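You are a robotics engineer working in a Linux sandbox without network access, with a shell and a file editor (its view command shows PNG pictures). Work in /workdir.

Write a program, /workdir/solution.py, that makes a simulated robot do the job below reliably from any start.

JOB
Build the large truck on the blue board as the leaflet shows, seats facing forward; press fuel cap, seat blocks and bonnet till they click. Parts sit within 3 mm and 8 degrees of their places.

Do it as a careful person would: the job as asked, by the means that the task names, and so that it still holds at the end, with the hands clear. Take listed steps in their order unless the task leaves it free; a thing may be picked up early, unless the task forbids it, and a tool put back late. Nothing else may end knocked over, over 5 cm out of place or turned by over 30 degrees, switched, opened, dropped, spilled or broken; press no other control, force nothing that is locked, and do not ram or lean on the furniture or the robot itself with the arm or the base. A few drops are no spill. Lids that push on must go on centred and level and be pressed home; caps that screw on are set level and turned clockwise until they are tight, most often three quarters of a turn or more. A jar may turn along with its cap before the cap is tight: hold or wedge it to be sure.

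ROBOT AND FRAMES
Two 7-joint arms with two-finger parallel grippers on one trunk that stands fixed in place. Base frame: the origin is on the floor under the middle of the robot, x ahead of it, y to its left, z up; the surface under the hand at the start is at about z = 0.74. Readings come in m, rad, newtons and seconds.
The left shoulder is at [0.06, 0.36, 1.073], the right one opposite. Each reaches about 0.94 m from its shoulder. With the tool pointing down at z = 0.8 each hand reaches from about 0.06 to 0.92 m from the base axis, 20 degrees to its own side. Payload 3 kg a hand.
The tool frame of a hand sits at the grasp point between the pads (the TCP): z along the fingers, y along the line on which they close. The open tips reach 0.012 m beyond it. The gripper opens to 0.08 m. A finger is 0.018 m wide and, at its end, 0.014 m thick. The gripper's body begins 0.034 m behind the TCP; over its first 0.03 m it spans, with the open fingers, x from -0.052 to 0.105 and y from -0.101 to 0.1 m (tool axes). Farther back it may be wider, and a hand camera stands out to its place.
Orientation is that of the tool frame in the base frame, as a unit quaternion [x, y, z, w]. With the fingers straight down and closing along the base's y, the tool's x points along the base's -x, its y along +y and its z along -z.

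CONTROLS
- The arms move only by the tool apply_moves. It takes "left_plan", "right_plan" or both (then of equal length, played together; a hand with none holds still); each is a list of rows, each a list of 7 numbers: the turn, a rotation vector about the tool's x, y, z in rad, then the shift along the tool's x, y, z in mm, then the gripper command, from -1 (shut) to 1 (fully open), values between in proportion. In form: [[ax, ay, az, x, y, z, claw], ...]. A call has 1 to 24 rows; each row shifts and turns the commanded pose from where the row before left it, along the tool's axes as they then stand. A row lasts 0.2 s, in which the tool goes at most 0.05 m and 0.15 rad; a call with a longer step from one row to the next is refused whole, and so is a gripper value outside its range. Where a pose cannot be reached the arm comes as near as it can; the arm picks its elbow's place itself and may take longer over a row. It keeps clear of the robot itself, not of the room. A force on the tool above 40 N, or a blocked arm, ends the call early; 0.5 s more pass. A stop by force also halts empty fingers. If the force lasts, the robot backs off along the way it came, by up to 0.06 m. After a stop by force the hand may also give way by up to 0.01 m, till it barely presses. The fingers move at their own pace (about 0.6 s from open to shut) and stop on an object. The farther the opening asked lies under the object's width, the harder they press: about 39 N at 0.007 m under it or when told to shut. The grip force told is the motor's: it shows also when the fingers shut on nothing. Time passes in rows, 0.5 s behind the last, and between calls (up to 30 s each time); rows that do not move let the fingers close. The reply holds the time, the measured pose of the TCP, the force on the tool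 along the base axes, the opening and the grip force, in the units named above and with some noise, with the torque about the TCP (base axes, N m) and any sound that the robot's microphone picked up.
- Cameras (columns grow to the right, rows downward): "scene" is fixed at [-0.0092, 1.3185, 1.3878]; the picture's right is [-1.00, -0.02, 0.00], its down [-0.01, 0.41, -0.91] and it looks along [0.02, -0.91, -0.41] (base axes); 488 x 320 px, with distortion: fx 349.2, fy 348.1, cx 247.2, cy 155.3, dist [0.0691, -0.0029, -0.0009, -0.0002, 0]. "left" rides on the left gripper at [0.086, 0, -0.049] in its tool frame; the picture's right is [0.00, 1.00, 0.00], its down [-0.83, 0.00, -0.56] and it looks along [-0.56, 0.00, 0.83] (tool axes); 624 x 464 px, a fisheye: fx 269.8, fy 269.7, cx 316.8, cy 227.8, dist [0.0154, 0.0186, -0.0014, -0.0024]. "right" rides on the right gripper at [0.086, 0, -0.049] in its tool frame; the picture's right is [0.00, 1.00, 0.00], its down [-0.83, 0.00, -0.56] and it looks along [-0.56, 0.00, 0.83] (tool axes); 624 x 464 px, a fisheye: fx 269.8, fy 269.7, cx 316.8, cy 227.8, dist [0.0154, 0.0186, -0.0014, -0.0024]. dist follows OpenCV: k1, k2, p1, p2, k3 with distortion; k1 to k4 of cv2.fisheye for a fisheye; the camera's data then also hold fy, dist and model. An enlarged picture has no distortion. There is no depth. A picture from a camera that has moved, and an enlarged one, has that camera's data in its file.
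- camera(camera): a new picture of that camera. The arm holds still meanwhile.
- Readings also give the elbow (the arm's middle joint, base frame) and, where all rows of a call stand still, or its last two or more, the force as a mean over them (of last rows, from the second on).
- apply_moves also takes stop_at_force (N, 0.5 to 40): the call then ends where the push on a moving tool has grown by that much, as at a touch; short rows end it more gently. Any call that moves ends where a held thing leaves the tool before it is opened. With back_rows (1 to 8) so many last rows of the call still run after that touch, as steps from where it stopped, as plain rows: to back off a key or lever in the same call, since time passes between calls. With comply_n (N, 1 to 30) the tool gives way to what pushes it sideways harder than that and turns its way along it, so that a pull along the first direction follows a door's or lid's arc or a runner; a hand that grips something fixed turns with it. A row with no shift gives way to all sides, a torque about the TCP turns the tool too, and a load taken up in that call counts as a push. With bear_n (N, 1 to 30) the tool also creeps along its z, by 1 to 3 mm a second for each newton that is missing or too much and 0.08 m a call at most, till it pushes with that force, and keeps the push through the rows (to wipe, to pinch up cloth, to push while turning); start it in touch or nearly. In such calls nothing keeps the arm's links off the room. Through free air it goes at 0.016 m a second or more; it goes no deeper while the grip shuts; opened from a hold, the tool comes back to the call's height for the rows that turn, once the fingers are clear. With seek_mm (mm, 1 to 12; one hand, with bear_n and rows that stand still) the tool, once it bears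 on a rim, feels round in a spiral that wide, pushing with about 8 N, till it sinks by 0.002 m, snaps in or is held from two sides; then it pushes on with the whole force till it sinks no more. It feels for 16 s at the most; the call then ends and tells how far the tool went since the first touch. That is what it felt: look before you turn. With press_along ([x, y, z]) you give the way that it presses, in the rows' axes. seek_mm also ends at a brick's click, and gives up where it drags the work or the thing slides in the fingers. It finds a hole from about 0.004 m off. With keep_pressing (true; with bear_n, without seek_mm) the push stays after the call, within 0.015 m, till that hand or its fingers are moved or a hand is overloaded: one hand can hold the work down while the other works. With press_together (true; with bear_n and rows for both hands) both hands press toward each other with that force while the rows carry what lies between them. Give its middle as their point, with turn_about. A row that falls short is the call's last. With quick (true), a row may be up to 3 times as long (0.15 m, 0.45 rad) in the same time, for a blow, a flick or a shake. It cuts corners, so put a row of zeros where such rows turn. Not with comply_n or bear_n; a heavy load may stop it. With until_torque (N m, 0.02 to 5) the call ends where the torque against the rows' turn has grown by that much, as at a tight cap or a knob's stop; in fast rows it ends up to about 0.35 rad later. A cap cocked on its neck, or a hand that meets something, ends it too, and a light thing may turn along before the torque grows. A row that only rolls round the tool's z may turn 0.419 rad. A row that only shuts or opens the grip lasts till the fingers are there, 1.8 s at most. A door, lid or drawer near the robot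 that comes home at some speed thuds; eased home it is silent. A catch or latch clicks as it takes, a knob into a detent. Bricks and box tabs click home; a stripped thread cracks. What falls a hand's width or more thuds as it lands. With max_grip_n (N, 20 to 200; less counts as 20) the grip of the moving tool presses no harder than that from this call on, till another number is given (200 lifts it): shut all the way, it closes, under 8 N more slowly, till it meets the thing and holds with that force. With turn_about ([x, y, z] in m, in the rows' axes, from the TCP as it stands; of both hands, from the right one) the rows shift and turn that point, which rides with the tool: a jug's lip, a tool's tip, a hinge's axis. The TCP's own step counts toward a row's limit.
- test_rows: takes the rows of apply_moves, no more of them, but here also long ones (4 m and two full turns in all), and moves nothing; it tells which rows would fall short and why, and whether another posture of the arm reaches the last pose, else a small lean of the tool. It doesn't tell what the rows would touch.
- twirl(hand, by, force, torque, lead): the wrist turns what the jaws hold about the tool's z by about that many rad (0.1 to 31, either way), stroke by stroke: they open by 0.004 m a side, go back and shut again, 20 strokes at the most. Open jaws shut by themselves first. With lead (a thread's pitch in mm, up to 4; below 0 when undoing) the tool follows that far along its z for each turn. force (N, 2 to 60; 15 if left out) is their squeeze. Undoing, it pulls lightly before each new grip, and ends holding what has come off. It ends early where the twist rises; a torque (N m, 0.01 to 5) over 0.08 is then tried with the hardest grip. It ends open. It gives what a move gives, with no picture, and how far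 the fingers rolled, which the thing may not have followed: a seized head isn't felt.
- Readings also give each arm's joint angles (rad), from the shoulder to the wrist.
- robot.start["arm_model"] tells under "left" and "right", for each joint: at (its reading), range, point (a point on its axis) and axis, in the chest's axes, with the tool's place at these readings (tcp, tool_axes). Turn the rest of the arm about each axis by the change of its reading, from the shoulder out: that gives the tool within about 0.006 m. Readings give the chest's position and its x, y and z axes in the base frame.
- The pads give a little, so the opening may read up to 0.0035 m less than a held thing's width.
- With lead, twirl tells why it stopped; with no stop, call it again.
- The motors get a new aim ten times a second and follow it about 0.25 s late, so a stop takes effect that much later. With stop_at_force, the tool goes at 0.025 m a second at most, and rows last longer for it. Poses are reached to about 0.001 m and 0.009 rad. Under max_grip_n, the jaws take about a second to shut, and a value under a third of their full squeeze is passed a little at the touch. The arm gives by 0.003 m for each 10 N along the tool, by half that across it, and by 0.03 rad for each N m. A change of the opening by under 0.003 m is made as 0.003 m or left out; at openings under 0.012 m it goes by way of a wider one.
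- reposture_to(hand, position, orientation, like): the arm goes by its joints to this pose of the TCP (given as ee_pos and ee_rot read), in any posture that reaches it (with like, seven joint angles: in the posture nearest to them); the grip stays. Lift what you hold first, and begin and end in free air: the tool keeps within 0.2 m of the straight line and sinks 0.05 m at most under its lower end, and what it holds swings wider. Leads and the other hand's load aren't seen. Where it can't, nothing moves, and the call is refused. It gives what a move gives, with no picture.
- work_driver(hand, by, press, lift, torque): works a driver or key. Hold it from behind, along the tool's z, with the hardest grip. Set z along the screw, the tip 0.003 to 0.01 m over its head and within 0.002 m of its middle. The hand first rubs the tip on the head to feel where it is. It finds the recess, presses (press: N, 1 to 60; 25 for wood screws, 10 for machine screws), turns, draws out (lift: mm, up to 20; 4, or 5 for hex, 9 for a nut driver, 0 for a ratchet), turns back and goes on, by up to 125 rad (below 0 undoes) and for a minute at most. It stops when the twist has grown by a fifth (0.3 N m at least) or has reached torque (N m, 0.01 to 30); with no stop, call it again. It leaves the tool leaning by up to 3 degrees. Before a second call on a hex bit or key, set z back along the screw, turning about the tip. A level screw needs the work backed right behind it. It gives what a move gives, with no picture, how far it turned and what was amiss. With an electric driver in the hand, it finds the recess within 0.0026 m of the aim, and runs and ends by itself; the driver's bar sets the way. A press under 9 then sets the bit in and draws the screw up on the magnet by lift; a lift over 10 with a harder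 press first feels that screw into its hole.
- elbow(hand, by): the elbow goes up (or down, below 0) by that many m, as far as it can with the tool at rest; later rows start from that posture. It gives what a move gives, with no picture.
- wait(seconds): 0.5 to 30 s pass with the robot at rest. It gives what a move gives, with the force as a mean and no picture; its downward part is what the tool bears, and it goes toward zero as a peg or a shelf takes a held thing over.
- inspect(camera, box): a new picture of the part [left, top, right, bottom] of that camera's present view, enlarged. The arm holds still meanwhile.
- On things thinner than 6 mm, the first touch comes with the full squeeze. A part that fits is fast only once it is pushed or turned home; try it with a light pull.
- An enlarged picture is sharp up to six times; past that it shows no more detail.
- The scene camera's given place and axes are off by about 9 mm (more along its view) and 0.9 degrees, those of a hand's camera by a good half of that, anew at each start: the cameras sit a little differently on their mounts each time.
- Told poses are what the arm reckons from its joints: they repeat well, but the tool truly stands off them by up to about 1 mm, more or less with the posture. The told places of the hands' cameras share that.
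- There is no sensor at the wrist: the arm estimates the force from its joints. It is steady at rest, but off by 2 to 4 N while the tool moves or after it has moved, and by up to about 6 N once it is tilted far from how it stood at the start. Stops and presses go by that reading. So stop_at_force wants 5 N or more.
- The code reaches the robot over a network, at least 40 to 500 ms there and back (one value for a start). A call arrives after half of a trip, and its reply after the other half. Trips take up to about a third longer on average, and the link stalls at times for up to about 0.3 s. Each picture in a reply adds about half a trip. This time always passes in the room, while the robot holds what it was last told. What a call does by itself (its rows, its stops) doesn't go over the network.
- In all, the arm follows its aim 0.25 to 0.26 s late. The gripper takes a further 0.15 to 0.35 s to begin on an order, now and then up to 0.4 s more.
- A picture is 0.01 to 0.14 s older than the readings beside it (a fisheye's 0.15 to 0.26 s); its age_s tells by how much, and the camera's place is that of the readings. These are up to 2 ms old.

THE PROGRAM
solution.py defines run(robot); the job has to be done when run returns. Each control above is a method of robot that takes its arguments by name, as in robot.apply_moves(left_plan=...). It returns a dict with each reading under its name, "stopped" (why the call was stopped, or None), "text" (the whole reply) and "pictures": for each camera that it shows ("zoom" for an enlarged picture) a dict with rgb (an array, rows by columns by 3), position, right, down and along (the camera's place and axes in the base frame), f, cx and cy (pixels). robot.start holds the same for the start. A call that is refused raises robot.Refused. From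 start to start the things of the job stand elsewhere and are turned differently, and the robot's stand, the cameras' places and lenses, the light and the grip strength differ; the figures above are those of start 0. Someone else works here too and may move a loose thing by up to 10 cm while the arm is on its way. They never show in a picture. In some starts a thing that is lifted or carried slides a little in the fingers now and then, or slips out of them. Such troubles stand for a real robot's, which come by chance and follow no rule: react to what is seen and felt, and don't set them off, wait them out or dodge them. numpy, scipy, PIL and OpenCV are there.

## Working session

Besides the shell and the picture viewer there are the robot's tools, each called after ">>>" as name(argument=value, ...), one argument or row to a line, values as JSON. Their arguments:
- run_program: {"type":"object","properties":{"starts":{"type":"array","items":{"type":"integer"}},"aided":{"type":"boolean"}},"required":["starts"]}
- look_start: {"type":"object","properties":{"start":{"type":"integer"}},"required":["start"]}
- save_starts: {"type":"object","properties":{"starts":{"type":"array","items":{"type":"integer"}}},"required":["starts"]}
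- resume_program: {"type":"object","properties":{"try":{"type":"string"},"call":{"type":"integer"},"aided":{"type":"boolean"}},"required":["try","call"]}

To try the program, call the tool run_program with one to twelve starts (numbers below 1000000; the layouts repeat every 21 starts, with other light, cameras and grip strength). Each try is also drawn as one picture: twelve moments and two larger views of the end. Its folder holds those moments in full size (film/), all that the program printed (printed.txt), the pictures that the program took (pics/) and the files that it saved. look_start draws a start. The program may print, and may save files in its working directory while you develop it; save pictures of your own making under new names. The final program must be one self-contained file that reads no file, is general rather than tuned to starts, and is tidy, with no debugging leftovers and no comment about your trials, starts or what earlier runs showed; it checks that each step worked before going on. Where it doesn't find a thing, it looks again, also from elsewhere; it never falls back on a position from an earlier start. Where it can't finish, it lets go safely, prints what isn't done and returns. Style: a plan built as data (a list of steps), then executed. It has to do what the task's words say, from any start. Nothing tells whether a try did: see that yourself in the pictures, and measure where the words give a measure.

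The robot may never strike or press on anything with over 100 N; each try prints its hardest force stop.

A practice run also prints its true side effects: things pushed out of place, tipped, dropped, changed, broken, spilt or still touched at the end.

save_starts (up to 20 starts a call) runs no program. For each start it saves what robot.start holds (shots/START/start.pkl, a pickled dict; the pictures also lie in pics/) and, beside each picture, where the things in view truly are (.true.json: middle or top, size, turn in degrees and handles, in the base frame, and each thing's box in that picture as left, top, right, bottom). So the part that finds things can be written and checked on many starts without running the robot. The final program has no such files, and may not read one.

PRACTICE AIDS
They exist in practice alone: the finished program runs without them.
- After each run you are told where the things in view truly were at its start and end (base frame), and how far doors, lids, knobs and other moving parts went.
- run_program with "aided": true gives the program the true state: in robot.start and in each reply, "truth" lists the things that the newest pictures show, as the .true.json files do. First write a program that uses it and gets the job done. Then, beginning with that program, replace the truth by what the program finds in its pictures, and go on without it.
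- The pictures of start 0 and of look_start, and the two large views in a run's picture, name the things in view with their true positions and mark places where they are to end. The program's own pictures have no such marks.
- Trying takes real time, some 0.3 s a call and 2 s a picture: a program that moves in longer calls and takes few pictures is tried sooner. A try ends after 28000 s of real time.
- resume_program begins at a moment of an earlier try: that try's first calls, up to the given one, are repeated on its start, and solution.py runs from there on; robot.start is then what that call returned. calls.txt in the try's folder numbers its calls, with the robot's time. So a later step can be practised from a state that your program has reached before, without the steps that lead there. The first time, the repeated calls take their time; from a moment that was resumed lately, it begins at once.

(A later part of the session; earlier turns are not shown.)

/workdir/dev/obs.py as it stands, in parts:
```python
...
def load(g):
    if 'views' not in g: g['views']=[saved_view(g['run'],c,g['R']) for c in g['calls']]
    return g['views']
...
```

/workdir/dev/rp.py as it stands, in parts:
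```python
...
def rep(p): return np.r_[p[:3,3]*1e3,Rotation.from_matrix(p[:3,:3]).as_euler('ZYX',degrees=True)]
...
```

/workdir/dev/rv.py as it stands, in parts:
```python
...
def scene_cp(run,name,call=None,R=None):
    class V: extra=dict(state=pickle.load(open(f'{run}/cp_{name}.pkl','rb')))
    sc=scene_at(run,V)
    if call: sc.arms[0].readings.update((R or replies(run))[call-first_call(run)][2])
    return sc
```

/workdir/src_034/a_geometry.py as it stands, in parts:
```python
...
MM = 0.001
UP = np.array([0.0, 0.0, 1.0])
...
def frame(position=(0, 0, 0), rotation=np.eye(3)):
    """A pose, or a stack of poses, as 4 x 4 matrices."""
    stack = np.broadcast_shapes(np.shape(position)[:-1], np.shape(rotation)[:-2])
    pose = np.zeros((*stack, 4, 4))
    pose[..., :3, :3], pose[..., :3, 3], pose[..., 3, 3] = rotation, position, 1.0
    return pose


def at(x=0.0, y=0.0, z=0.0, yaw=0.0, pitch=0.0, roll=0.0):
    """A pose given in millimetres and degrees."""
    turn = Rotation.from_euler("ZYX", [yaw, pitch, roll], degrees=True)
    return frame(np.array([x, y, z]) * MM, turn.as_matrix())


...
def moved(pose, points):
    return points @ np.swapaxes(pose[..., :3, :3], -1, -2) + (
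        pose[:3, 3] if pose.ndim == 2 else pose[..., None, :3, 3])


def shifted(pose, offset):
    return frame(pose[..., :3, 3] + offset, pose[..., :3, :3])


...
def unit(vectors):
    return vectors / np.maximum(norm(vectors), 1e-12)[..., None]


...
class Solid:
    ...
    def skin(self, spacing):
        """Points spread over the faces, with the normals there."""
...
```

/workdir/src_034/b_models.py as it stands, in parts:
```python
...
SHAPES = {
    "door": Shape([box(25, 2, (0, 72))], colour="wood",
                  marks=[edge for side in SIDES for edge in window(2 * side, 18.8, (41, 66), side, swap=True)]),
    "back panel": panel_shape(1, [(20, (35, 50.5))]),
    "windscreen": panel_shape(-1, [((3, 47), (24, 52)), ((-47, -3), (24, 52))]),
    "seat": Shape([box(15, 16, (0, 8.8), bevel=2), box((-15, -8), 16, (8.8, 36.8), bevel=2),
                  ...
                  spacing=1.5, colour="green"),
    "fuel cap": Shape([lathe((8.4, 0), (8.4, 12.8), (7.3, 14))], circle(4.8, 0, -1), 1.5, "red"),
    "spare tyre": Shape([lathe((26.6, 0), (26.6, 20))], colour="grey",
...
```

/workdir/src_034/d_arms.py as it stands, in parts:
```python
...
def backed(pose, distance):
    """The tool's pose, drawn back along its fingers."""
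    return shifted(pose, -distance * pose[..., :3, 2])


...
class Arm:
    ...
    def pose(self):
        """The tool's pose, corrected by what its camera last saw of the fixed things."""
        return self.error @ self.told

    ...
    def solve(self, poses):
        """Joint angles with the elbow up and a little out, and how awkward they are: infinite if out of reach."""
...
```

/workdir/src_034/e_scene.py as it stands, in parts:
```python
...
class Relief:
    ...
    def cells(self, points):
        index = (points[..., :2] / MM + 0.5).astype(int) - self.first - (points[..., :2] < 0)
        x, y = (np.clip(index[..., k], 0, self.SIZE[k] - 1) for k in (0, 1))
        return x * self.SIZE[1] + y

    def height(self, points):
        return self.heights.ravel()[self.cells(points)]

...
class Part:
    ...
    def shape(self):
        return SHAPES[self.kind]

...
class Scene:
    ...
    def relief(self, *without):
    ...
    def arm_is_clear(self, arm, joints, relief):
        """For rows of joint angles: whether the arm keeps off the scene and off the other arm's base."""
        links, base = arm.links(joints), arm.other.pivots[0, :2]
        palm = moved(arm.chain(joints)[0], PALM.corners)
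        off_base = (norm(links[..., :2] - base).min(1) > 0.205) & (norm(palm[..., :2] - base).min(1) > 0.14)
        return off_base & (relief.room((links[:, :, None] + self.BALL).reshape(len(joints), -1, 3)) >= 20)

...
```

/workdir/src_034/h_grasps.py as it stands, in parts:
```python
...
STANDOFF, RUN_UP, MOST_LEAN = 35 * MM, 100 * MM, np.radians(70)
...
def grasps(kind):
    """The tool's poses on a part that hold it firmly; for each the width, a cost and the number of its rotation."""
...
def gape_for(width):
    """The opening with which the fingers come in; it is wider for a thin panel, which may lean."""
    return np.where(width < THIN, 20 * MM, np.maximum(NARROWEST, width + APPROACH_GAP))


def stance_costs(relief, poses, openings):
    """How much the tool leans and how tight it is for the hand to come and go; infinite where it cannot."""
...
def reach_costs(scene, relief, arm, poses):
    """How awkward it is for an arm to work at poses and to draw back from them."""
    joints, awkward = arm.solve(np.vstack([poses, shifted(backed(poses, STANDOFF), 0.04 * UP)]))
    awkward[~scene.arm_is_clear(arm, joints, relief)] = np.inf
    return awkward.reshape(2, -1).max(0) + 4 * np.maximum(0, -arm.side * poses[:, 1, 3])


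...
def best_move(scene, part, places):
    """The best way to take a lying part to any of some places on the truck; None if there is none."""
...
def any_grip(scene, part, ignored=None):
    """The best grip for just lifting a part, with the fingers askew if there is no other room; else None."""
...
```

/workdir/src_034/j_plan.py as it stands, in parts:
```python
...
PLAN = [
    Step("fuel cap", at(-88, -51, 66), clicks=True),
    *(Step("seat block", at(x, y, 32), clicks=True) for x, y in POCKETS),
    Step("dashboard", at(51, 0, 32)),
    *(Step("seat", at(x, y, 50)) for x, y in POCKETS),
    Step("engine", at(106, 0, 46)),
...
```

View /tmp/p.png

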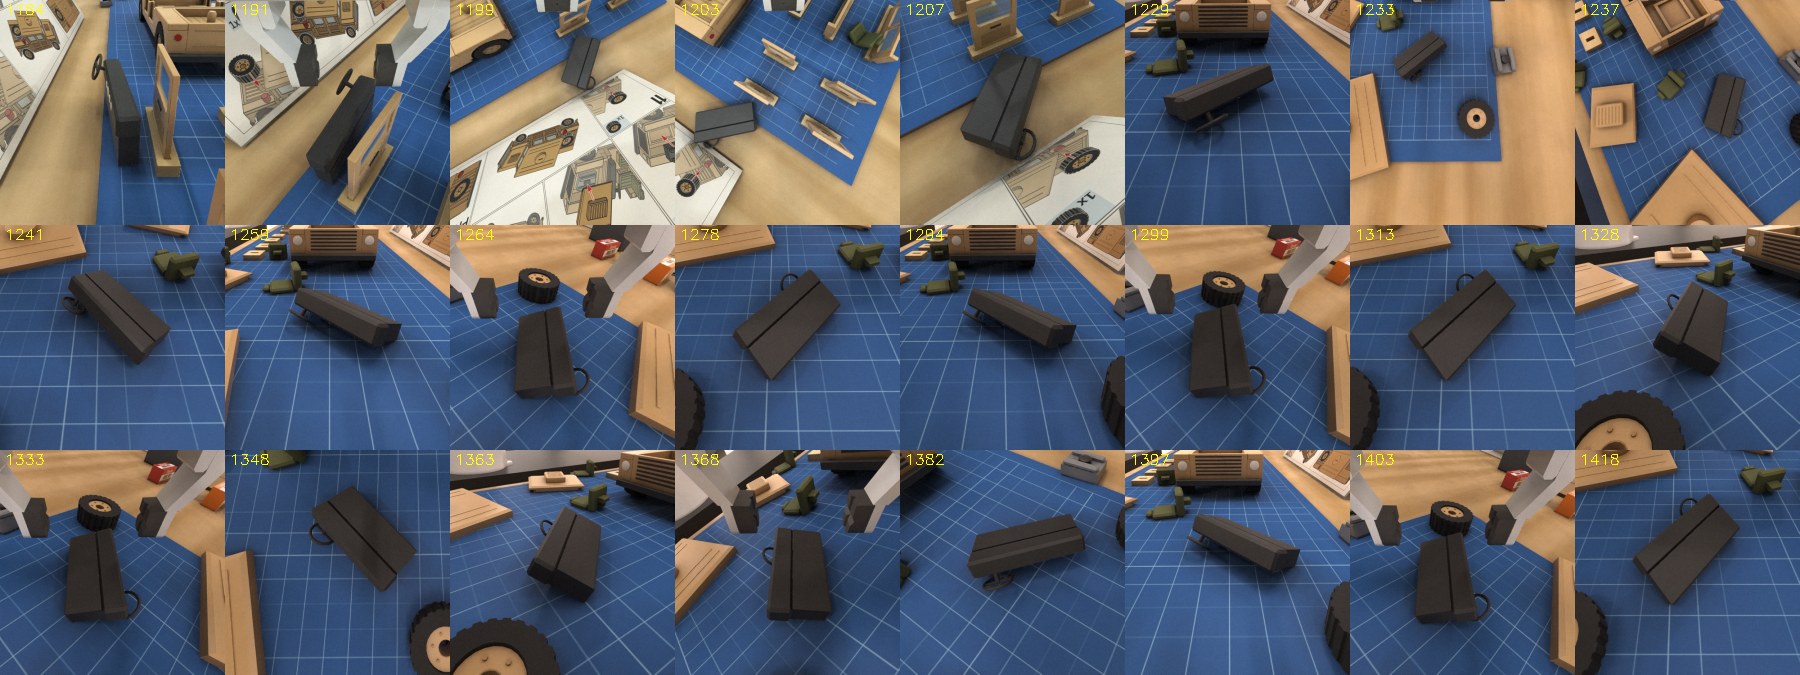

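```bash
cd /workdir; cat src/g_search.py; cat dev/lib.py; cat dev/rv.py
```

```text
# ---------------------------------------------------------------- finding the parts

CELL, LEVEL, DIRECTIONS = 2 * MM, 5 * MM, 12


def overhead(view, image, low, size, level):
    """An image of a view, of any scale, as it lies on a level plane; rows run along x."""
    scale = image.shape[1] / view.size[0]
    middle = (view.middle + 0.5) * scale - 0.5
    lens = np.array([[view.focal * scale, 0, middle[0]], [0, view.focal * scale, middle[1]], [0, 0, 1]])
    plane = np.c_[[0, CELL, 0], [CELL, 0, 0], np.r_[low, level] - view.eye]
    return cv2.warpPerspective(image, lens @ view.pose[:3, :3].T @ plane, tuple(size[::-1].tolist()),
                               flags=cv2.WARP_INVERSE_MAP | cv2.INTER_LINEAR)


def edge_images(view, colour, known, floor):
    """Small images of the edges that no known thing explains, one for each level direction in which
    the colour lies beside the edge, and last an image of how much each pixel counts."""
    scale = min(1.0, (view.eye[2] - floor) / view.focal / (0.7 * MM))
    image, likeness = (cv2.resize(whole, None, fx=scale, fy=scale, interpolation=cv2.INTER_AREA)
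                       for whole in (view.image, view.likeness(colour)))
    down, right = np.gradient(image, axis=(0, 1))
    xx, xy, yy = (right * right).sum(-1), (right * down).sum(-1), (down * down).sum(-1)
    angle, strength = np.arctan2(2 * xy, xx - yy) / 2, np.sqrt(np.hypot(2 * xy, xx - yy))
    strength = np.maximum(0, strength - 0.5 * view.noise)
    strength = strength / (strength + view.noise)
    draw_edges(strength, view, known, 0)
    pixels = np.stack(np.meshgrid(*map(np.arange, strength.shape[::-1])), -1).astype(np.float32)
    across = np.stack([np.cos(angle), np.sin(angle)], -1)
    flat = (pixels / scale - view.middle) / view.focal
    heading = unit((np.dstack([across, -(flat * across).sum(-1)]) @ view.pose[:3, :3].T)[..., :2]).astype(np.float32)
    beside = [strength * view.read(pixels + 2.5 * side * across, likeness) for side in SIDES]
    turns = np.arange(DIRECTIONS) * 2 * np.pi / DIRECTIONS
    cosines = heading @ np.float32([np.cos(turns), np.sin(turns)])
    edges = np.where(cosines > 0, beside[0][..., None], beside[1][..., None]) * (cosines ** 2) ** 2
    edges = cv2.dilate(edges, np.ones((3, 3), np.uint8))[1::2, 1::2]
    weight = (view.rays(pixels[1::2, 1::2] / scale)[..., 2:] ** 12).astype(np.float32)
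    return np.dstack([edges * weight, weight])


def evidence(views, colour, known, low, size, floor, levels):
    """For each level, cell and direction: how well the views agree on an edge there."""
    total = np.zeros((levels, *size, DIRECTIONS + 1), np.float32)
    for view in views:
        footprint = np.argwhere(overhead(view, np.ones(view.size[::-1], np.uint8), low, size, floor))
        if len(footprint):
            first, last = footprint.min(0), footprint.max(0) + 1
            images = edge_images(view, colour, known, floor)
            for level in range(levels):
                total[level, first[0]:last[0], first[1]:last[1]] += overhead(
                    view, images, low + first * CELL, last - first, floor + level * LEVEL)
    return (255 * total[..., :-1] / (total[..., -1:] + 0.02)).astype(np.uint8)


@dataclass(frozen=True)
class Rests:
    """Some ways for a part to lie, and how finely, at how many places and with how many guesses they are tried."""
    sides: int
    slants: int
    step: float
    effort: float
    guesses: int


UPRIGHT, ON_A_SIDE = Rests(1, 0, 3 * MM, 1.5e8, 5), Rests(6, 0, 4 * MM, 1e9, 10)
SLANTED, ANYHOW = Rests(6, 60, 7 * MM, 4e8, 16), Rests(6, 150, 7 * MM, 1.5e8, 16)


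@functools.lru_cache(None)
def templates(kind, rests):
    """The rotations that a part may rest in, the height of its centre in each, and for each some edge
    samples as (level, x cell, y cell, direction) about that centre."""
    shape, numbers = SHAPES[kind], np.arange(rests.slants)
    heights, turns = 1 - (2 * numbers + 1) / max(1, rests.slants), numbers * 2.39996
    spread = np.c_[np.sqrt(1 - heights ** 2)[:, None] * np.c_[np.cos(turns), np.sin(turns)], heights]
    ups = [*np.vstack([np.eye(3)[::-1], -np.eye(3)])[:rests.sides], *spread]
    yaws = int(2 * np.pi * shape.radius / rests.step)
    spins = turn_matrix(np.arange(yaws)[:, None] * 2 * np.pi / yaws * UP)
    rotations, centre_heights, samples = [], [], []
    for up in ups:
        rest = Rotation.align_vectors([UP], [up])[0].as_matrix()
        index = shape.edges_facing(shape.centre + up)
        index = index[np.abs(shape.tangents[index] @ up) < 0.75]
        if len(index) < 10:
            continue
        lengths = 1 + (np.minimum(shape.side_a[index] @ up, shape.side_b[index] @ up) < 0.05)
        index = np.repeat(index, lengths)
        index = index[np.linspace(0, len(index) - 1, 48).astype(int)]
        points, across = (shape.points[index] - shape.centre) @ rest.T, np.cross(shape.tangents[index] @ rest.T, UP)
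        outward = (shape.side_a + shape.side_b)[index] @ rest.T + shape.drawn[index, None] * -points
        across *= np.where((across * outward).sum(1) > 0, -1, 1)[:, None]
        height = -((shape.corners - shape.centre) @ up).min()
        points, across = points @ np.swapaxes(spins, 1, 2), across @ np.swapaxes(spins, 1, 2)
        direction = np.round(np.arctan2(across[..., 1], across[..., 0]) / (2 * np.pi) * DIRECTIONS) % DIRECTIONS
        samples.append(np.dstack([(points[..., 2] + height) / LEVEL, points[..., :2] / CELL, direction]))
        rotations.append(spins @ rest)
        centre_heights.append(np.full(yaws, height))
    return np.vstack(rotations), np.concatenate(centre_heights), np.vstack(samples).round().astype(int)


def best_matches(volume, places, samples):
    """The best pairs of a template and a place in a volume of evidence, as (score, template, place)."""
    offsets = (samples @ np.array(volume.strides)).astype(np.int32)
    volume, starts = volume.ravel(), (places * DIRECTIONS).astype(np.int32)
    best, turns, pairs = np.zeros(len(places), int), np.zeros(len(places), int), []
    for turn, row in enumerate(offsets):
        scores = volume[row[:, None] + starts].sum(0, dtype=np.uint16)
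        pairs.append((scores.max(), turn, places[scores.argmax()]))
        turns[scores > best], best = turn, np.maximum(best, scores)
    return sorted([*pairs, *zip(best, turns, places)], reverse=True)[:3000]


def guesses(scene, views, kind, area, rests, on_things):
    """The poses within an area, given by two corners, at which a part's edges fit the views best."""
    shape, floor = SHAPES[kind], scene.site[2, 3] + TABLE_LEVEL * MM
    rotations, heights, samples = templates(kind, rests)
    border = np.abs(samples[..., 1:3]).max()
    low, size = area[0] - border * CELL, np.ceil((area[1] - area[0]) / CELL).astype(int) + 2 * border
    grid = low + np.moveaxis(np.indices(size), 0, -1) * CELL
    ground = np.minimum(scene.relief().height(grid), np.inf if on_things else scene.site[2, 3])
    ground = np.round((ground - floor) / LEVEL).clip(0, 24).astype(np.uint8)
    grounds = [ground, *(change(ground, np.ones((15, 15), np.uint8)) for change in (cv2.erode, cv2.dilate))]
    known = [(BOARD, scene.site), *scene.obstacles()]
    volume = evidence(views, shape.colour, known, low, size, floor, int(ground.max()) + samples[..., 0].max() + 1)

    edges = volume[np.median(samples[..., 0]).astype(int) + 1].max(-1)
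    busy = cv2.blur(edges.astype(np.float32), (2 * border, 2 * border))
    allowed = np.zeros(size, bool)
    allowed[border:-border, border:-border] = scene.is_on_table(grid)[border:-border, border:-border]
    cells = np.flatnonzero(allowed)
    cells = cells[np.argsort(-busy.ravel()[cells])[:int(rests.effort / samples[..., 0].size)]]
    places = np.unique(np.concatenate([cells + ground.size * level.ravel()[cells].astype(int) for level in grounds]))
    found = []
    for _, turn, place in best_matches(volume, places, samples):
        level, x, y = np.unravel_index(place, volume.shape[:3])
        centre = np.r_[grid[x, y], floor + level * LEVEL + heights[turn]]
        pose = frame(centre - rotations[turn] @ shape.centre, rotations[turn])
        if len(found) < rests.guesses and all(apart(kind, pose, other) > 6 * MM for other in found):
            found.append(pose)
    return found


def overlap(scene, shape, pose, without=None):
    """The share of a shape that would lie well inside other things."""
    points = moved(pose, shape.hull_points)
    things = [(BOARD, scene.site), (LEAFLET, scene.leaflet), *scene.obstacles(without)]
    inside = [other.distance(moved(inverse(place), points)) < -2 * MM for other, place in things if place is not None]
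    return np.any(inside, 0).mean()


def may_be_printed(scene, shape, pose):
    """Whether a pose is so near the leaflet that it may stem from the pictures on it."""
    if scene.leaflet is None:
        return False
    return LEAFLET.distance(moved(inverse(scene.leaflet) @ pose, shape.corners)).min() < 6 * MM


def best_fit(scene, views, part, starts, reach=4 * MM, slack=(4 * MM, 0.2)):
    """Fits a part from several first guesses and keeps the best result that is possible."""
    shape, obstacles, fits = part.shape, scene.obstacles(part), [Fit(None, 0.0, 0)]
    twins = [other.centre for other in scene.lying(part.kind) if other is not part]
    for start in starts:
        centre = moved(start, shape.centre)
        near = [view for view in views if view.holds(view.project(centre)[0], -40)]
        near.sort(key=lambda view: norm(view.eye - centre))
        result = fit(near[:3], shape, start, obstacles, reach, slack)
        result.score *= min(1.0, result.count / (0.25 * len(shape.points)))
        result.score *= max(0, 1 - 5 * overlap(scene, shape, result.pose, part))
        if part.pose is None:
            doubts = sum(apart(part.kind, result.pose, empty) < 8 * MM for empty in part.not_at)
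            result.score *= 0.7 ** (doubts + 2 * may_be_printed(scene, shape, result.pose))
        if all(norm(moved(result.pose, shape.centre) - twin) > 9 * MM for twin in twins):
            fits.append(result)
    return max(fits, key=lambda result: result.score)


def find_leaflet(scene, views):
    """The pose of the leaflet's lower edge, where pale paper meets the table; None if it does not show."""
    floor = scene.site[2, 3] + TABLE_LEVEL * MM
    low, size = scene.site[:2, 3] + [0.0, -0.8], np.array([250, 800])
    pale = sum(overhead(view, np.minimum(1, 8 * view.likeness("grey")) * (view.image[..., 1] > 4.0), low, size, floor)
               for view in views)
    seen = sum(overhead(view, np.ones(view.size[::-1], np.float32), low, size, floor) for view in views)
    pale = pale / np.maximum(seen, 1)
    spots = np.array([(x, y, TABLE_LEVEL) for x in range(-400, 401, 10) for y in range(135, 340, 3)]) * MM
    poses = scene.site @ shifted(np.array([at(yaw=yaw) for yaw in range(-24, 25, 2)])[:, None], spots)
    poses = poses.reshape(-1, 4, 4)

    def paleness(xs, y):
        points = moved(poses, np.array([(x, y, 0) for x in xs]) * MM)[..., :2]
        cells = ((points - low) / CELL + 0.5).astype(int).clip(0, size - 1)
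        return pale[cells[..., 0], cells[..., 1]].mean(1)

    along = range(-200, 201, 25)
    scores = paleness(along, 3) - paleness(along, -5) - 0.2 * paleness((-240, -220, 220, 240), 3)
    log("leaflet", scores.max(), rep(inverse(scene.site) @ poses[scores.argmax()]))  #dev
    return poses[scores.argmax()] if scores.max() > 0.4 else None


def identify(scene, views, area, thorough):
    """Looks in the views for every lost part; when thorough, also toppled and on top of other things."""
    for part in scene.lost():
        starts = [] if part.taken_from is None else [part.taken_from]
        starts += [scene.truck @ step.place for step in PLAN if step.kind == part.kind and (starts or part.not_at)]
        starts += [scene.site @ pose @ lean for pose in STAND_POSES.get(part.kind, ()) for lean in LEANS]
        likely = [] if part.kind in STAND_POSES else [ANYHOW if part.kind == "seat" else UPRIGHT]
        for rests in likely + [ON_A_SIDE, SLANTED] * thorough:
            starts += guesses(scene, views, part.kind, area, rests, thorough)
        result = best_fit(scene, views, part, starts)
        log("identify", part.kind, thorough, result.score, result.pose is not None and rep(inverse(scene.site) @ result.pose))  #dev
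        if result.score > FAIR_FIT:
            part.pose = result.pose


def views_from(scene, way, targets, distance, radius):
    """Views from one direction of as many targets as the cameras can get at."""
    views = []
    for target in targets:
        try:
            views.append(scene.view_of(target, distance, radius, lambda eyes: 30 * (1 - unit(eyes - target) @ way)))
        except Trouble:
            log("no view", traceback.format_exc().splitlines()[-1])  #dev
            continue
    return views


def survey(scene):
    """Searches the whole working area, and again from other places while a part is missing."""
    corners = moved(scene.site, np.array([(-540, TABLE_EDGE - 15, 0), (540, 260, 0)]) * MM)[:, :2]
    area, views = (corners.min(0), corners.max(0)), []
    for xs, ys in ((range(-420, 421, 168), (-150, 100)), (range(336, -337, -168), (-190, -25, 150))):
        spots = [(x, y, 0) for turn, x in enumerate(xs) for y in ys[::(-1) ** turn]]
        views += views_from(scene, UP, moved(scene.site, np.array(spots) * MM), 0.28, 0.168)
        if scene.leaflet is None:
            scene.leaflet = find_leaflet(scene, views)
        identify(scene, views, area, thorough=False)
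        if not scene.lost():
            return
    identify(scene, views, area, thorough=True)


def search_near(scene, point):
    """Searches round the place where a part was last known, and then everywhere."""
    point = np.r_[point[:2], scene.site[2, 3]]
    corners = point + np.array([(1, 1, 0), (1, -1, 0), (-1, -1, 0), (-1, 1, 0)]) * 0.055
    views = views_from(scene, UP, corners, 0.25, 0.15)
    identify(scene, views, (point[:2] - 0.14, point[:2] + 0.14), thorough=True)
    if scene.lost():
        survey(scene)


def field_for(part):
    """The radius of a picture that shows a part and enough round it."""
    return 0.055 + 0.5 * part.shape.radius


def close_look(scene, part, unlike=UP):
    """A near view of a part, from a direction unlike a given one."""
    relief, points = scene.relief(part), moved(part.pose, part.shape.hull_points[::4]) + MM * UP

    def rate(eyes):
        sight = unit(eyes - part.centre)
        hidden = 1 - relief.shows(points, eyes).mean(1)
        return 5 * hidden + 8 * np.maximum(0, sight @ unlike - 0.5) + 6 * (sight[:, 2] - 0.85) ** 2

    return scene.view_of(part.centre, 0.13 + part.shape.radius, field_for(part), rate)
import sys, os, glob, pickle, time
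sys.path.insert(0,'/workdir/dev')
_src=''.join(open(f).read() for f in sorted(glob.glob('/workdir/src/*.py')))
open('/tmp/_all.py','w').write(_src)
exec(compile(_src,'/tmp/_all.py','exec'))
from sheet import sheet, L
np.set_printoptions(precision=2,suppress=True,linewidth=170)
def told(p):
    u,_,v=np.linalg.svd(np.stack([p['right'],p['down'],p['along']],1)); return frame(p['position'],u@v)
def mkview(f,x):
    p=L(f); v=View(p,told(p)@nudge(x,np.zeros(3))); v.rgb=p['rgb']; v.name=os.path.basename(f)[:-4]; return v
def overlay(v,items,obst=(),gamma=0.75,crop=None,sc=1):
    im=(255*(v.rgb/255.)**gamma).astype(np.uint8)
    im=cv2.resize(im,None,fx=sc,fy=sc,interpolation=cv2.INTER_CUBIC)
    allp=[]
    for k,(s,p) in enumerate(items):
        idx=visible_edges(v,s,p,[o for j,o in enumerate(items) if j!=k and o[0] is not BOARD]+list(obst))
        uv=(v.project(moved(p,s.points[idx]))[0]+0.5)*sc-0.5; allp.append(uv)
        for a in uv: cv2.circle(im,(int(a[0]*16),int(a[1]*16)),14,(255,0,0) if k%2==0 else (0,255,0),-1,cv2.LINE_AA,4)
    if crop and len(allp[0]):
        c=(allp[0].min(0)+allp[0].max(0))/2; h=max((allp[0].max(0)-allp[0].min(0)).max()/2+15,30)
        im=cv2.resize(cv2.getRectSubPix(im,(int(2*h),int(2*h)),tuple(map(float,c))),(crop,crop),interpolation=cv2.INTER_AREA)
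    return np.ascontiguousarray(im[::-1,::-1])
def edge_report(obs,shape,obst=(),width=0.5e-3,minn=6,thr=0.0):
    """obs: list of (view,pose). prints per straight edge the offset that the pictures show"""
    key=np.round(np.c_[shape.points-shape.tangents*(shape.points*shape.tangents).sum(1,keepdims=True),np.abs(shape.tangents)*1e-3]*1e3,1)+0.0
    keys,gid=np.unique(key,axis=0,return_inverse=True); gid=gid.ravel()
    off=np.zeros((len(keys),3))
    for w in (width,width/2,0.25e-3):
        A=np.zeros((len(keys),3,3)); b=np.zeros((len(keys),3)); n=np.zeros(len(keys)); m=np.zeros(len(keys))
        for v,p in obs:
            idx=visible_edges(v,shape,p,obst)
            if not len(idx): continue
            P=moved(p,shape.points[idx]); M=Matches(v,P,shape.tangents[idx]@p[:3,:3].T,3*width)
            g,me,sl=M.choose(P+off[gid[idx]]@p[:3,:3].T,w); sl=sl@p[:3,:3]
            np.add.at(A,gid[idx],me[:,None,None]*sl[:,:,None]*sl[:,None]); np.add.at(b,gid[idx],(me*g)[:,None]*sl); np.add.at(n,gid[idx],1); np.add.at(m,gid[idx],me)
        off+=np.linalg.solve(A+np.eye(3)*(0.03*m+1e-3)[:,None,None],b[...,None])[...,0]
    out=[]
    for k in np.lexsort(keys.T):
        if n[k]<minn or keys[k,3:].max()<0.99 or abs(off[k]).max()*1e3<thr: continue
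        ax=keys[k,3:].argmax(); o=[i for i in range(3) if i!=ax]
        out.append('%s(%.1f,%.1f)>(%.1f,%.1f)s%d'%('xyz'[ax],*keys[k,o],*(keys[k,o]+off[k,o]*1e3),10*m[k]/n[k]))
    print(' '.join(out))
SITE0=at(465,65,745,yaw=-90)
def rep(p): return np.r_[p[:3,3]*1e3,Rotation.from_matrix(p[:3,:3]).as_euler('ZYX',degrees=True)]
def log(*a): print(*[np.round(x,2) if isinstance(x,(np.ndarray,float)) else x for x in a])
from rp import *
def scene_at(run,v):
    s=int(run.rsplit('start',1)[1]); st=pickle.load(open(run+'/start_small.pkl','rb'))
    class Rb: start=dict(st,pictures={k:dict(p,rgb=np.zeros(p['rgb'],np.uint8)) for k,p in st['pictures'].items()})
    sc=Scene(Rb); d=v.extra['state']; sc.site,sc.leaflet=d['site'],d['leaflet']; sc.truck=d.get('truck',d['site']); sc.arms[0].readings.update(d['readings'])
    for p,q in zip(sc.parts,d['parts']): p.__dict__.update(q)
    for a,q in zip(sc.arms,d['arms']): a.__dict__.update(q); a.load=None if q['load'] is None else sc.parts[q['load']]
    return sc
def view_calls(run): return sorted(int(os.path.basename(f)[5:-4]) for f in glob.glob(run+'/view_[0-9]*.pkl'))
if __name__=='__main__':
    # rv.py RUN [-n] call... : overlays of what the program believed
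    run='runs/'+sys.argv[1]; R=replies(run); C=view_calls(run); ims=[]; names=[]
    for c in [a for a in sys.argv[2:] if a[0]!='-']:
        c=min(C,key=lambda k:abs(k-int(c))); v=saved_view(run,c,R); sc=scene_at(run,v)
        ims.append(overlay(v,[] if '-n' in sys.argv else sc.obstacles())); names.append(str(c))
    sheet('/tmp/a.png',ims,names=names,sc=1 if len(ims)<3 else 0.7 if len(ims)<7 else 0.5)
def scene_cp(run,name,call=None,R=None):
    class V: extra=dict(state=pickle.load(open(f'{run}/cp_{name}.pkl','rb')))
    sc=scene_at(run,V)
    if call: sc.arms[0].readings.update((R or replies(run))[call-first_call(run)][2])
    return sc
```

```bash
cd /workdir; sed -n 1,269p src/a_geometry.py | grep -n "def \|^class \|^[A-Z_]* *=" ; ls runs | tail -50 | tr '\n' ' '; df -h . | tail -1
```

```text
18:MM = 0.001
19:UP = np.array([0.0, 0.0, 1.0])
20:SIDES = (1, -1)
23:class Trouble(Exception):
28:SETBACKS = (Trouble, ValueError, LookupError, TypeError, cv2.error)
33:def frame(position=(0, 0, 0), rotation=np.eye(3)):
41:def at(x=0.0, y=0.0, z=0.0, yaw=0.0, pitch=0.0, roll=0.0):
47:def inverse(pose):
52:def moved(pose, points):
57:def shifted(pose, offset):
61:def nudge(step, about):
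67:def turn_vector(rotation):
71:def turn_matrix(vector):
75:def difference(pose, reference):
81:def nearest_angle(angle, reference):
86:def norm(vectors):
90:def unit(vectors):
96:class Solid:
99:    def __init__(self, corners, pose=None):
109:    def heights(self, points):
113:    def edges(self):
121:    def skin(self, spacing):
135:def span(extent):
140:def box(x, y, z, bevel=0.0, pose=None):
147:def layers(*levels, pose=None):
152:def lathe(*rings, pose=None, sides=24):
158:def pierced(x, y, z, holes, pose=None):
170:def outline(corners, normal, closed=True):
177:def circle(radius, z, up=1):
182:class Shape:
185:    def __init__(self, solids, marks=(), spacing=2.0, colour=None):
207:    def sample(edges, spacing):
215:    def is_crease(self, samples):
224:    def distance(self, points):
229:    def edges_facing(self, eye, among=True):
237:    def raster(self, pose):
256:    def hides(self, points, eye, margin):
016_start0 017_start0 018_start0 019_start0 019_start1 020_start0 021_start0 022_start1 023_start0 023_start2 023_start3 023_start4 024_start3 024_start4 024_start5 024_start6 025_start1 025_start7 025_start8 025_start9 026_start7 027_start7 028_start10 028_start11 028_start12 028_start13 029_start12 030_start12 031_start12 032_start12 032_start14 032_start15 032_start16 033_start16 034_start16 034_start17 034_start18 034_start19 035_start121 035_start20 035_start222 035_start323 035_start424 035_start525 036_start1060 036_start631 036_start717 036_start803 036_start889 036_start975 /dev/vda        252G   11G   71G  14% /
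```

```bash
cd /workdir; export OMP_NUM_THREADS=1 OPENBLAS_NUM_THREADS=1; cat > dev/t_889.py <<'E'
from rv import *
import warnings; warnings.filterwarnings("ignore","Gimbal")
sc=scene_cp('runs/025_start7','s0')
print(rep(sc.site), [a.pivots[0] for a in sc.arms], sc.arms[0].limits.T)
for p in sc.parts: print(p.kind, p.pose is not None and (rep(p.pose).round(), (p.centre*1e3).round()))
cap=[p for p in sc.parts if p.kind=='fuel cap'][0]
for xy in [(251,-323),(251,-250),(251,-150),(251,-50),(270,-323),(290,-323),(240,-360),(240,360),(220,360),(220,0)]:
    cap.pose=at(*xy,740)
    poses,widths,costs,rot=grasps('fuel cap')
    rel=sc.relief(*sc.parts)
    st=stance_costs(rel,cap.pose@poses,gape_for(widths)); k=np.flatnonzero(np.isfinite(st))
    out=[]
    for arm in sc.arms:
        T=cap.pose@poses[k]; j,aw=arm.solve(T); j2,aw2=arm.solve(shifted(backed(T,STANDOFF),0.04*UP))
        out.append((np.isfinite(aw).sum(),np.isfinite(aw2).sum(),sc.arm_is_clear(arm,j,rel).sum(),np.isfinite(reach_costs(sc,rel,arm,T)).sum(), reach_costs(sc,rel,arm,T).min().round(1)))
    print(xy,len(poses),len(k),[tuple(map(float,o)) for o in out])
E
cd dev && cd .. && PYTHONPATH=dev python3 dev/t_889.py
```

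```text
Traceback (most recent call last):
  File "/workdir/dev/t_889.py", line 1, in <module>
    from rv import *
  File "/workdir/dev/rv.py", line 1, in <module>
    from rp import *
  File "/workdir/dev/rp.py", line 1, in <module>
    from lib import *
  File "/workdir/dev/lib.py", line 5, in <module>
    exec(compile(_src,'/tmp/_all.py','exec'))
    ~~~~^^^^^^^^^^^^^^^^^^^^^^^^^^^^^^^^^^^^^
  File "/tmp/_all.py", line 12, in <module>
    import cv2
ModuleNotFoundError: No module named 'cv2'
```

>>> save_starts(
  starts=[889],
)

```text
shots/889: start.pkl, pics/000_scene.true.json, pics/000_right.true.json, pics/000_left.true.json
```

```bash
cd /workdir; export OMP_NUM_THREADS=1 OPENBLAS_NUM_THREADS=1; echo $PYTHONPATH; python3 dev/t_889.py; python3 - <<'E'
import pickle,numpy as np
s=pickle.load(open('/workdir/shots/889/start.pkl','rb'))
print(s['chest position'], s['chest axes']); print(np.array(s['arm_model']['right']['point']).round(3))
E
```

```text
[465.74 -84.52 744.35 -90.13   0.     0.  ] [array([0.06, 0.36, 1.07]), array([ 0.06, -0.36,  1.07])] [[-2.86 -1.73 -2.86  0.1  -2.86 -0.58 -3.65]
 [ 2.86  1.73  2.86  3.04  2.86  3.12  2.08]]
door (array([486., 161., 745., -90.,   0.,  -0.]), array([486., 161., 781.]))
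door (array([486., 271., 745., -90.,  -0.,  -0.]), array([486., 271., 781.]))
door (array([551., 271., 745., -90.,  -0.,   0.]), array([551., 271., 781.]))
door (array([551., 160., 744., -90.,  -1.,   0.]), array([551., 160., 780.]))
back panel (array([356., 217., 746., -91.,   4.,  -1.]), array([356., 211., 775.]))
windscreen (array([357., 290., 747., -90.,  -8.,  -0.]), array([357., 298., 776.]))
seat (array([ 432., -274.,  757.,   15.,  -58.,    1.]), array([ 418., -279.,  766.]))
seat (array([ 368., -156.,  759.,  -76.,  -90.,   -4.]), array([ 365., -138.,  759.]))
seat (array([ 280., -167.,  758.,   69.,  -69.,   -0.]), array([ 274., -183.,  765.]))
seat (array([ 382.,  253.,  755., -104.,  -36.,   -1.]), array([385., 263., 769.]))
fuel cap (array([ 251., -322.,  740.,   50.,    0.,   -0.]), array([ 251., -322.,  747.]))
spare tyre (array([ 557., -451.,  744.,   71.,    1.,   -1.]), array([ 557., -451.,  754.]))
dashboard (array([ 582.,  142.,  744., -172.,    0.,    0.]), array([589., 143., 771.]))
engine (array([ 607., -359.,  742.,  -84.,    0.,   -5.]), array([ 608., -359.,  751.]))
roof (array([ 346., -467.,  745.,  106.,    0.,   -0.]), array([ 346., -467.,  756.]))
bonnet (array([ 280., -244.,  745.,    7.,   -0.,    0.]), array([ 280., -244.,  756.]))
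seat block (array([ 381., -346.,  744., -179.,   -0.,   -0.]), array([ 381., -346.,  753.]))
seat block (array([ 478., -517.,  744.,   31.,   -7.,   11.]), array([ 478., -519.,  753.]))
seat block (array([ 379., -298.,  744., -125.,    0.,    1.]), array([ 379., -298.,  753.]))
seat block (array([ 578., -203.,  744.,   36.,   -0.,    0.]), array([ 578., -203.,  753.]))
(251, -323) 16764 533 [(454.0, 459.0, 37.0, 33.0, 1.3), (168.0, 36.0, 528.0, 34.0, 0.5)]
(251, -250) 16764 533 [(471.0, 478.0, 127.0, 127.0, 1.0), (77.0, 42.0, 528.0, 42.0, 0.3)]
(251, -150) 16764 518 [(448.0, 459.0, 458.0, 399.0, 0.6), (182.0, 107.0, 518.0, 105.0, 0.3)]
(251, -50) 16764 516 [(434.0, 453.0, 516.0, 431.0, 0.2), (434.0, 406.0, 516.0, 386.0, 0.0)]
(270, -323) 16764 297 [(252.0, 252.0, 51.0, 48.0, 1.3), (34.0, 9.0, 297.0, 9.0, 1.4)]
(290, -323) 16764 290 [(248.0, 248.0, 95.0, 81.0, 1.3), (56.0, 13.0, 290.0, 13.0, 1.0)]
(240, -360) 16764 891 [(715.0, 709.0, 19.0, 18.0, 1.4), (277.0, 41.0, 886.0, 41.0, 0.6)]
(240, 360) 16764 1290 [(423.0, 52.0, 1285.0, 51.0, 0.6), (1030.0, 1006.0, 26.0, 20.0, 1.4)]
(220, 360) 16764 1303 [(242.0, 44.0, 1297.0, 44.0, 0.9), (1066.0, 1052.0, 0.0, 0.0, inf)]
(220, 0) 16764 1280 [(1130.0, 1090.0, 1280.0, 1062.0, 0.0), (1121.0, 1080.0, 1280.0, 1051.0, 0.0)]
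[0.0, 0.0, 1.0729] [[1.0, -0.0002, 0.0], [0.0002, 1.0, 0.0], [0.0, 0.0, 1.0]]
[[ 0.06  -0.36   0.   ]
 [ 0.06  -0.36   0.   ]
 [ 0.011 -0.362  0.312]
 [ 0.092 -0.359  0.325]
 [ 0.468 -0.345  0.211]
 [ 0.468 -0.345  0.211]
 [ 0.556 -0.341  0.104]]
```

```bash
cd /workdir; export OMP_NUM_THREADS=1 OPENBLAS_NUM_THREADS=1; cat > dev/t_rest.py <<'E'
"""t_rest.py seed n kinds..: every stable attitude of a part in the open; does the planner find a move?"""
from rv import *
from scipy.spatial import ConvexHull, Delaunay
import warnings; warnings.filterwarnings("ignore","Gimbal")
RUNS=['023_start0','023_start2','024_start3','024_start4','024_start5','024_start6','025_start1','025_start7','025_start8','025_start9']
def rests(kind):
    s=SHAPES[kind]; H=ConvexHull(s.corners); out=[]
    com=s.skin.mean(0)
    for eq in np.unique(H.equations.round(4),axis=0):
        n=unit(eq[:3]); R=Rotation.align_vectors([-UP],[n])[0].as_matrix(); P=s.corners@R.T; c=R@com
        foot=P[P[:,2]<P[:,2].min()+0.3*MM][:,:2]
        try: h=ConvexHull(foot)
        except Exception: continue
        margin=-(h.equations[:,:2]@c[:2]+h.equations[:,2]).max(); ang=np.degrees(np.arctan2(margin,c[2]-P[:,2].min()))
        if ang>3 and all(n@m<0.985 for m,_,_ in out): out.append((n,R,ang))
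    if kind in('fuel cap','spare tyre'): out=[o for o in out if abs(o[0][2])>0.9]+[o for o in out if abs(o[0][2])<0.1][:1]
    return out
def ready(run,kind):
    sc=scene_cp('runs/'+run,'s0')
    if sc.leaflet is None: sc.leaflet=sc.site@at(-70,195,-5)
    k=max(i for i,s in enumerate(PLAN) if s.kind==kind); part=[p for p in sc.parts if p.kind==kind][-1]
    for st in PLAN[:k]:
        p=next(p for p in sc.parts if p.kind==st.kind and not p.built and p is not part); p.pose,p.built=sc.truck@st.place,True
    return sc,part,PLAN[k]
def lay(sc,part,R,rng,gap=(35,999),area=((-420,420),(-190,120))):
    part.pose=None; rel=sc.relief()
    low=cv2.distanceTransform((rel.heights<sc.site[2,3]+0.003).astype(np.uint8),cv2.DIST_L2,3).ravel()
    for _ in range(3000):
        Rm=at(yaw=rng.uniform(0,360))[:3,:3]@R
        c=moved(sc.site,np.array([rng.uniform(*area[0]),rng.uniform(*area[1]),0])*MM); T=frame(c-Rm@part.shape.centre,Rm)
        pts=moved(T,np.vstack([part.shape.skin,part.shape.corners]))
        if gap[0]<low[rel.cells(pts)].min()<gap[1]:
            part.pose=shifted(T,(rel.height(pts)-pts[:,2]).max()*UP); return True
if __name__=='__main__':
    rng=np.random.default_rng(int(sys.argv[1]))
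    for kind in sys.argv[3:]:
        for n,R,ang in rests(kind):
            res=[]; t=time.time()
            for _ in range(int(sys.argv[2])):
                sc,part,st=ready(RUNS[rng.integers(10)],kind)
                if not lay(sc,part,R,rng): res.append('?'); continue
                m=best_move(sc,part,st.places)
                res.append('%s%.0f'%('DH'[len(m.grips)-1],m.cost) if m else '-g' if any_grip(sc,part) else '--')
            print(kind,'down',n.round(2),'stable %.0f'%ang,*res,'%.1fs'%((time.time()-t)/len(res)),flush=True)
E
(timeout 560 python3 dev/t_rest.py 1 8 dashboard seat "fuel cap" > /tmp/r1.txt 2>&1 &) ; timeout 560 python3 dev/t_rest.py 2 6 "seat block" engine bonnet "spare tyre" roof door windscreen > /tmp/r2.txt 2>&1; sleep 5; cat /tmp/r1.txt /tmp/r2.txt
```

```text
dashboard down [-0.98 -0.17 -0.07] stable 7 H8 -g H11 H12 H8 H8 H9 H8 2.7s
dashboard down [-0.91 -0.   -0.41] stable 15 H12 -g H12 -g -g -g H13 H12 2.7s
dashboard down [-0.   -1.   -0.07] stable 7 D8 D9 D8 H8 H8 D9 H7 D8 1.3s
dashboard down [ 0.  0. -1.] stable 11 D4 D3 D3 D3 D3 D3 D4 D3 0.3s
dashboard down [ 0.    1.   -0.07] stable 8 H9 H7 H8 H8 H9 H9 D10 H8 3.1s
dashboard down [ 1.  0. -0.] stable 64 H12 H12 -g H11 H12 H12 H12 H13 2.3s
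seat down [-1.  0.  0.] stable 48 H4 H4 H4 H4 H4 H4 H5 H5 4.3s
seat down [-0. -1. -0.] stable 27 H4 H5 D6 H3 H4 H3 H6 H3 2.8s
seat down [-0.   -0.78 -0.63] stable 4 D2 D2 D2 D2 D2 D3 D3 D2 0.4s
seat down [ 0.    0.78 -0.63] stable 4 D2 D3 D3 D3 D4 D4 D2 D2 0.4s
seat down [0. 1. 0.] stable 27 D6 D6 H6 D7 D7 D5 D7 H4 1.0s
seat down [ 0.67 -0.   -0.74] stable 19 D4 H7 D3 D7 D4 D5 D3 D3 0.6s
seat down [ 0.84 -0.    0.55] stable 39 H4 H5 H4 H4 H4 H4 H17 H7 2.7s
fuel cap down [ 0.  0. -1.] stable 49 D4 D3 D4 D3 D4 D4 D3 D3 4.3s
fuel cap down [-0.  0.  1.] stable 46 -g -g -g H12 -g -g -g -g 4.3s
fuel cap down [-0.99 -0.13 -0.  ] stable 7 -g -g -g -g -g -g -g -g 3.2s
seat block down [-1. -0. -0.] stable 29 H7 H8 H8 H6 H7 H8 4.0s
seat block down [ 0. -1.  0.] stable 27 H7 H7 H6 H9 D6 H7 3.2s
seat block down [-0. -0. -1.] stable 55 D2 D3 D2 D7 D2 D2 0.7s
seat block down [-0. -0.  1.] stable 58 H7 H7 H7 H8 H7 H7 3.7s
seat block down [ 0.  1. -0.] stable 27 H6 D9 H7 H6 D8 H6 2.5s
seat block down [ 1. -0. -0.] stable 29 H7 H5 H6 H5 H6 H5 3.8s
engine down [-1. -0. -0.] stable 12 H10 H9 H8 H10 H9 H9 2.6s
engine down [-0.01  0.    1.  ] stable 37 H10 H11 H11 H10 H11 H10 3.5s
engine down [ 0. -1. -0.] stable 15 H9 H9 H9 H9 H9 H9 1.9s
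engine down [-0. -0. -1.] stable 63 D6 D5 -g D5 D6 D6 0.7s
engine down [-0.  1. -0.] stable 15 H8 H10 -g H9 H12 H11 1.5s
engine down [1. 0. 0.] stable 12 H10 H11 H9 H10 H9 H9 2.2s
bonnet down [-1.    0.   -0.09] stable 6 D5 H5 D8 D5 D5 D6 0.9s
bonnet down [ 0.  0. -1.] stable 78 D1 D1 D1 D1 D1 D2 0.4s
bonnet down [0. 0. 1.] stable 44 H6 H11 H9 -g H6 H6 2.2s
bonnet down [ 1.   -0.   -0.09] stable 6 D7 D7 D5 D5 D5 H6 0.6s
spare tyre down [ 0.  0. -1.] stable 69 D7 D8 D7 D7 D7 D8 7.1s
spare tyre down [-0.  0.  1.] stable 69 D8 D7 D8 D9 D9 D8 7.5s
spare tyre down [-0.99 -0.13 -0.  ] stable 7 H12 H13 H11 H10 H11 H12 3.2s
roof down [-0. -0. -1.] stable 85 D4 D3 D3 D2 D3 D3 1.2s
roof down [ 0. -0.  1.] stable 50 -- -- -- -- -- -- 0.2s
door down [-1. -0. -0.] stable 5 H2 H3 D7 D6 D7 D7 1.8s
door down [ 0. -1.  0.] stable 85 -- -- -- -- -- -- 4.1s
door down [-0. -0. -1.] stable 3 D1 D1 D1 D1 D1 D0 1.1s
door down [-0. -0.  1.] stable 3 H4 H5 H5 H4 H4 H4 4.4s
door down [ 0.  1. -0.] stable 85 -- -- -- -- -- -- 4.0s
door down [ 1. -0. -0.] stable 5 H4 D6 D5 D5 D5 H3 1.7s
windscreen down [-1. -0. -0.] stable 55 H6 H7 H8 H5 H7 H7 2.7s
windscreen down [-0. -0.  1.] stable 6 H6 H5 H4 H4 H5 H6 3.6s
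windscreen down [ 1. -0. -0.] stable 84 -- -- -- -- -- -- 2.2s
```

```bash
cd /workdir; for r in runs/02[3-9]_* runs/03*; do n=$(grep -c "slipped\|left the tool\|slid in" $r/printed.txt); [ "$n" != 0 ] && echo "$r: $(grep "slipped\|left the tool\|slid in" $r/printed.txt | cut -c1-70 | sort | uniq -c | tr '\n' ';' | tr -s ' ')"; done; grep -h "DROP" runs/025*/log.txt runs/026*/log.txt | head -30
```

```text
runs/024_start5:  1 seat block: the right hand was stopped: stopped in row 5 (right hand):;
runs/025_start1:  1 bonnet: the left hand was stopped: the held thing left the tool; 1 engine: the right hand was stopped: the held thing left the tool; 2 seat block: the left hand was stopped: the held thing left the tool; 2 seat: the right hand was stopped: the held thing left the tool; 1 windscreen: the left hand was stopped: the held thing left the tool;
runs/025_start8:  1 windscreen: the left hand was stopped: the held thing left the tool;
runs/025_start9:  1 door: the door slipped out of the fingers; 1 door: the left hand was stopped: stopped in row 4 (left hand): the hel; 1 door: the left hand was stopped: the held thing left the tool; 1 fuel cap: the left hand was stopped: the held thing left the tool; 1 seat block: the left hand was stopped: the held thing left the tool; 1 seat: the right hand was stopped: the held thing left the tool; 1 seat: the seat slipped out of the fingers; 1 windscreen: the left hand was stopped: the held thing left the tool;
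runs/028_start10:  1 back panel: the left hand was stopped: stopped in row 8 (left hand): t;
runs/028_start11:  1 seat: the seat slipped out of the fingers;
runs/028_start12:  1 seat: the seat slid in the fingers;
runs/031_start12:  1 dashboard: the dashboard slipped out of the fingers;
runs/032_start14:  1 door: the door slipped out of the fingers; 1 fuel cap: the left hand was stopped: stopped in row 12 (left hand): th; 1 spare tyre: the right hand was stopped: stopped in row 5 (right hand):;
runs/033_start16:  1 door: the door slipped out of the fingers;
runs/036_start717:  1 engine: the right hand was stopped: stopped in row 12 (right hand): th;
runs/036_start889:  1 dashboard: the dashboard slipped out of the fingers; 1 dashboard: the right hand was stopped: stopped in row 4 (right hand): ; 1 fuel cap: the bonnet slipped out of the fingers;
[149 368s] DROP seat block [  99.54 -121.27  104.4   -99.1    -3.88    1.61]
[232 555s] DROP seat block [ 100.28 -148.79   54.37 -118.35    0.16   -0.3 ]
[345 818s] DROP seat [  45.33 -123.51  123.77   41.59  -54.76   -7.59]
[454 1092s] DROP seat [-138.64 -170.81   60.79    5.95  -76.48   40.3 ]
[583 1385s] DROP engine [162.11 122.79  95.45  69.88   0.11   0.08]
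[635 1500s] DROP bonnet [172.84 -86.48 104.27 179.77  -0.15  -0.06]
[764 1820s] DROP windscreen [-377.28 -111.29   80.61   -0.09   -0.33   -0.11]
[523 1326s] DROP windscreen [-216.82  -70.52  129.41   -0.03    0.     -0.12]
[65 192s] DROP fuel cap [-60.38 -87.04 109.38 -70.69  -0.21   0.17]
[217 574s] DROP seat block [ 336.22 -210.05   98.37 -104.06    9.81   -2.78]
[481 1290s] DROP seat [  59.   -139.56   77.05  -57.14  -63.81  169.41]
[719 1901s] DROP windscreen [-377.35 -109.63   80.1    -0.19   -0.06   -0.11]
[805 2137s] DROP door [-314.22   24.37  144.86    0.32    0.24    0.2 ]
```

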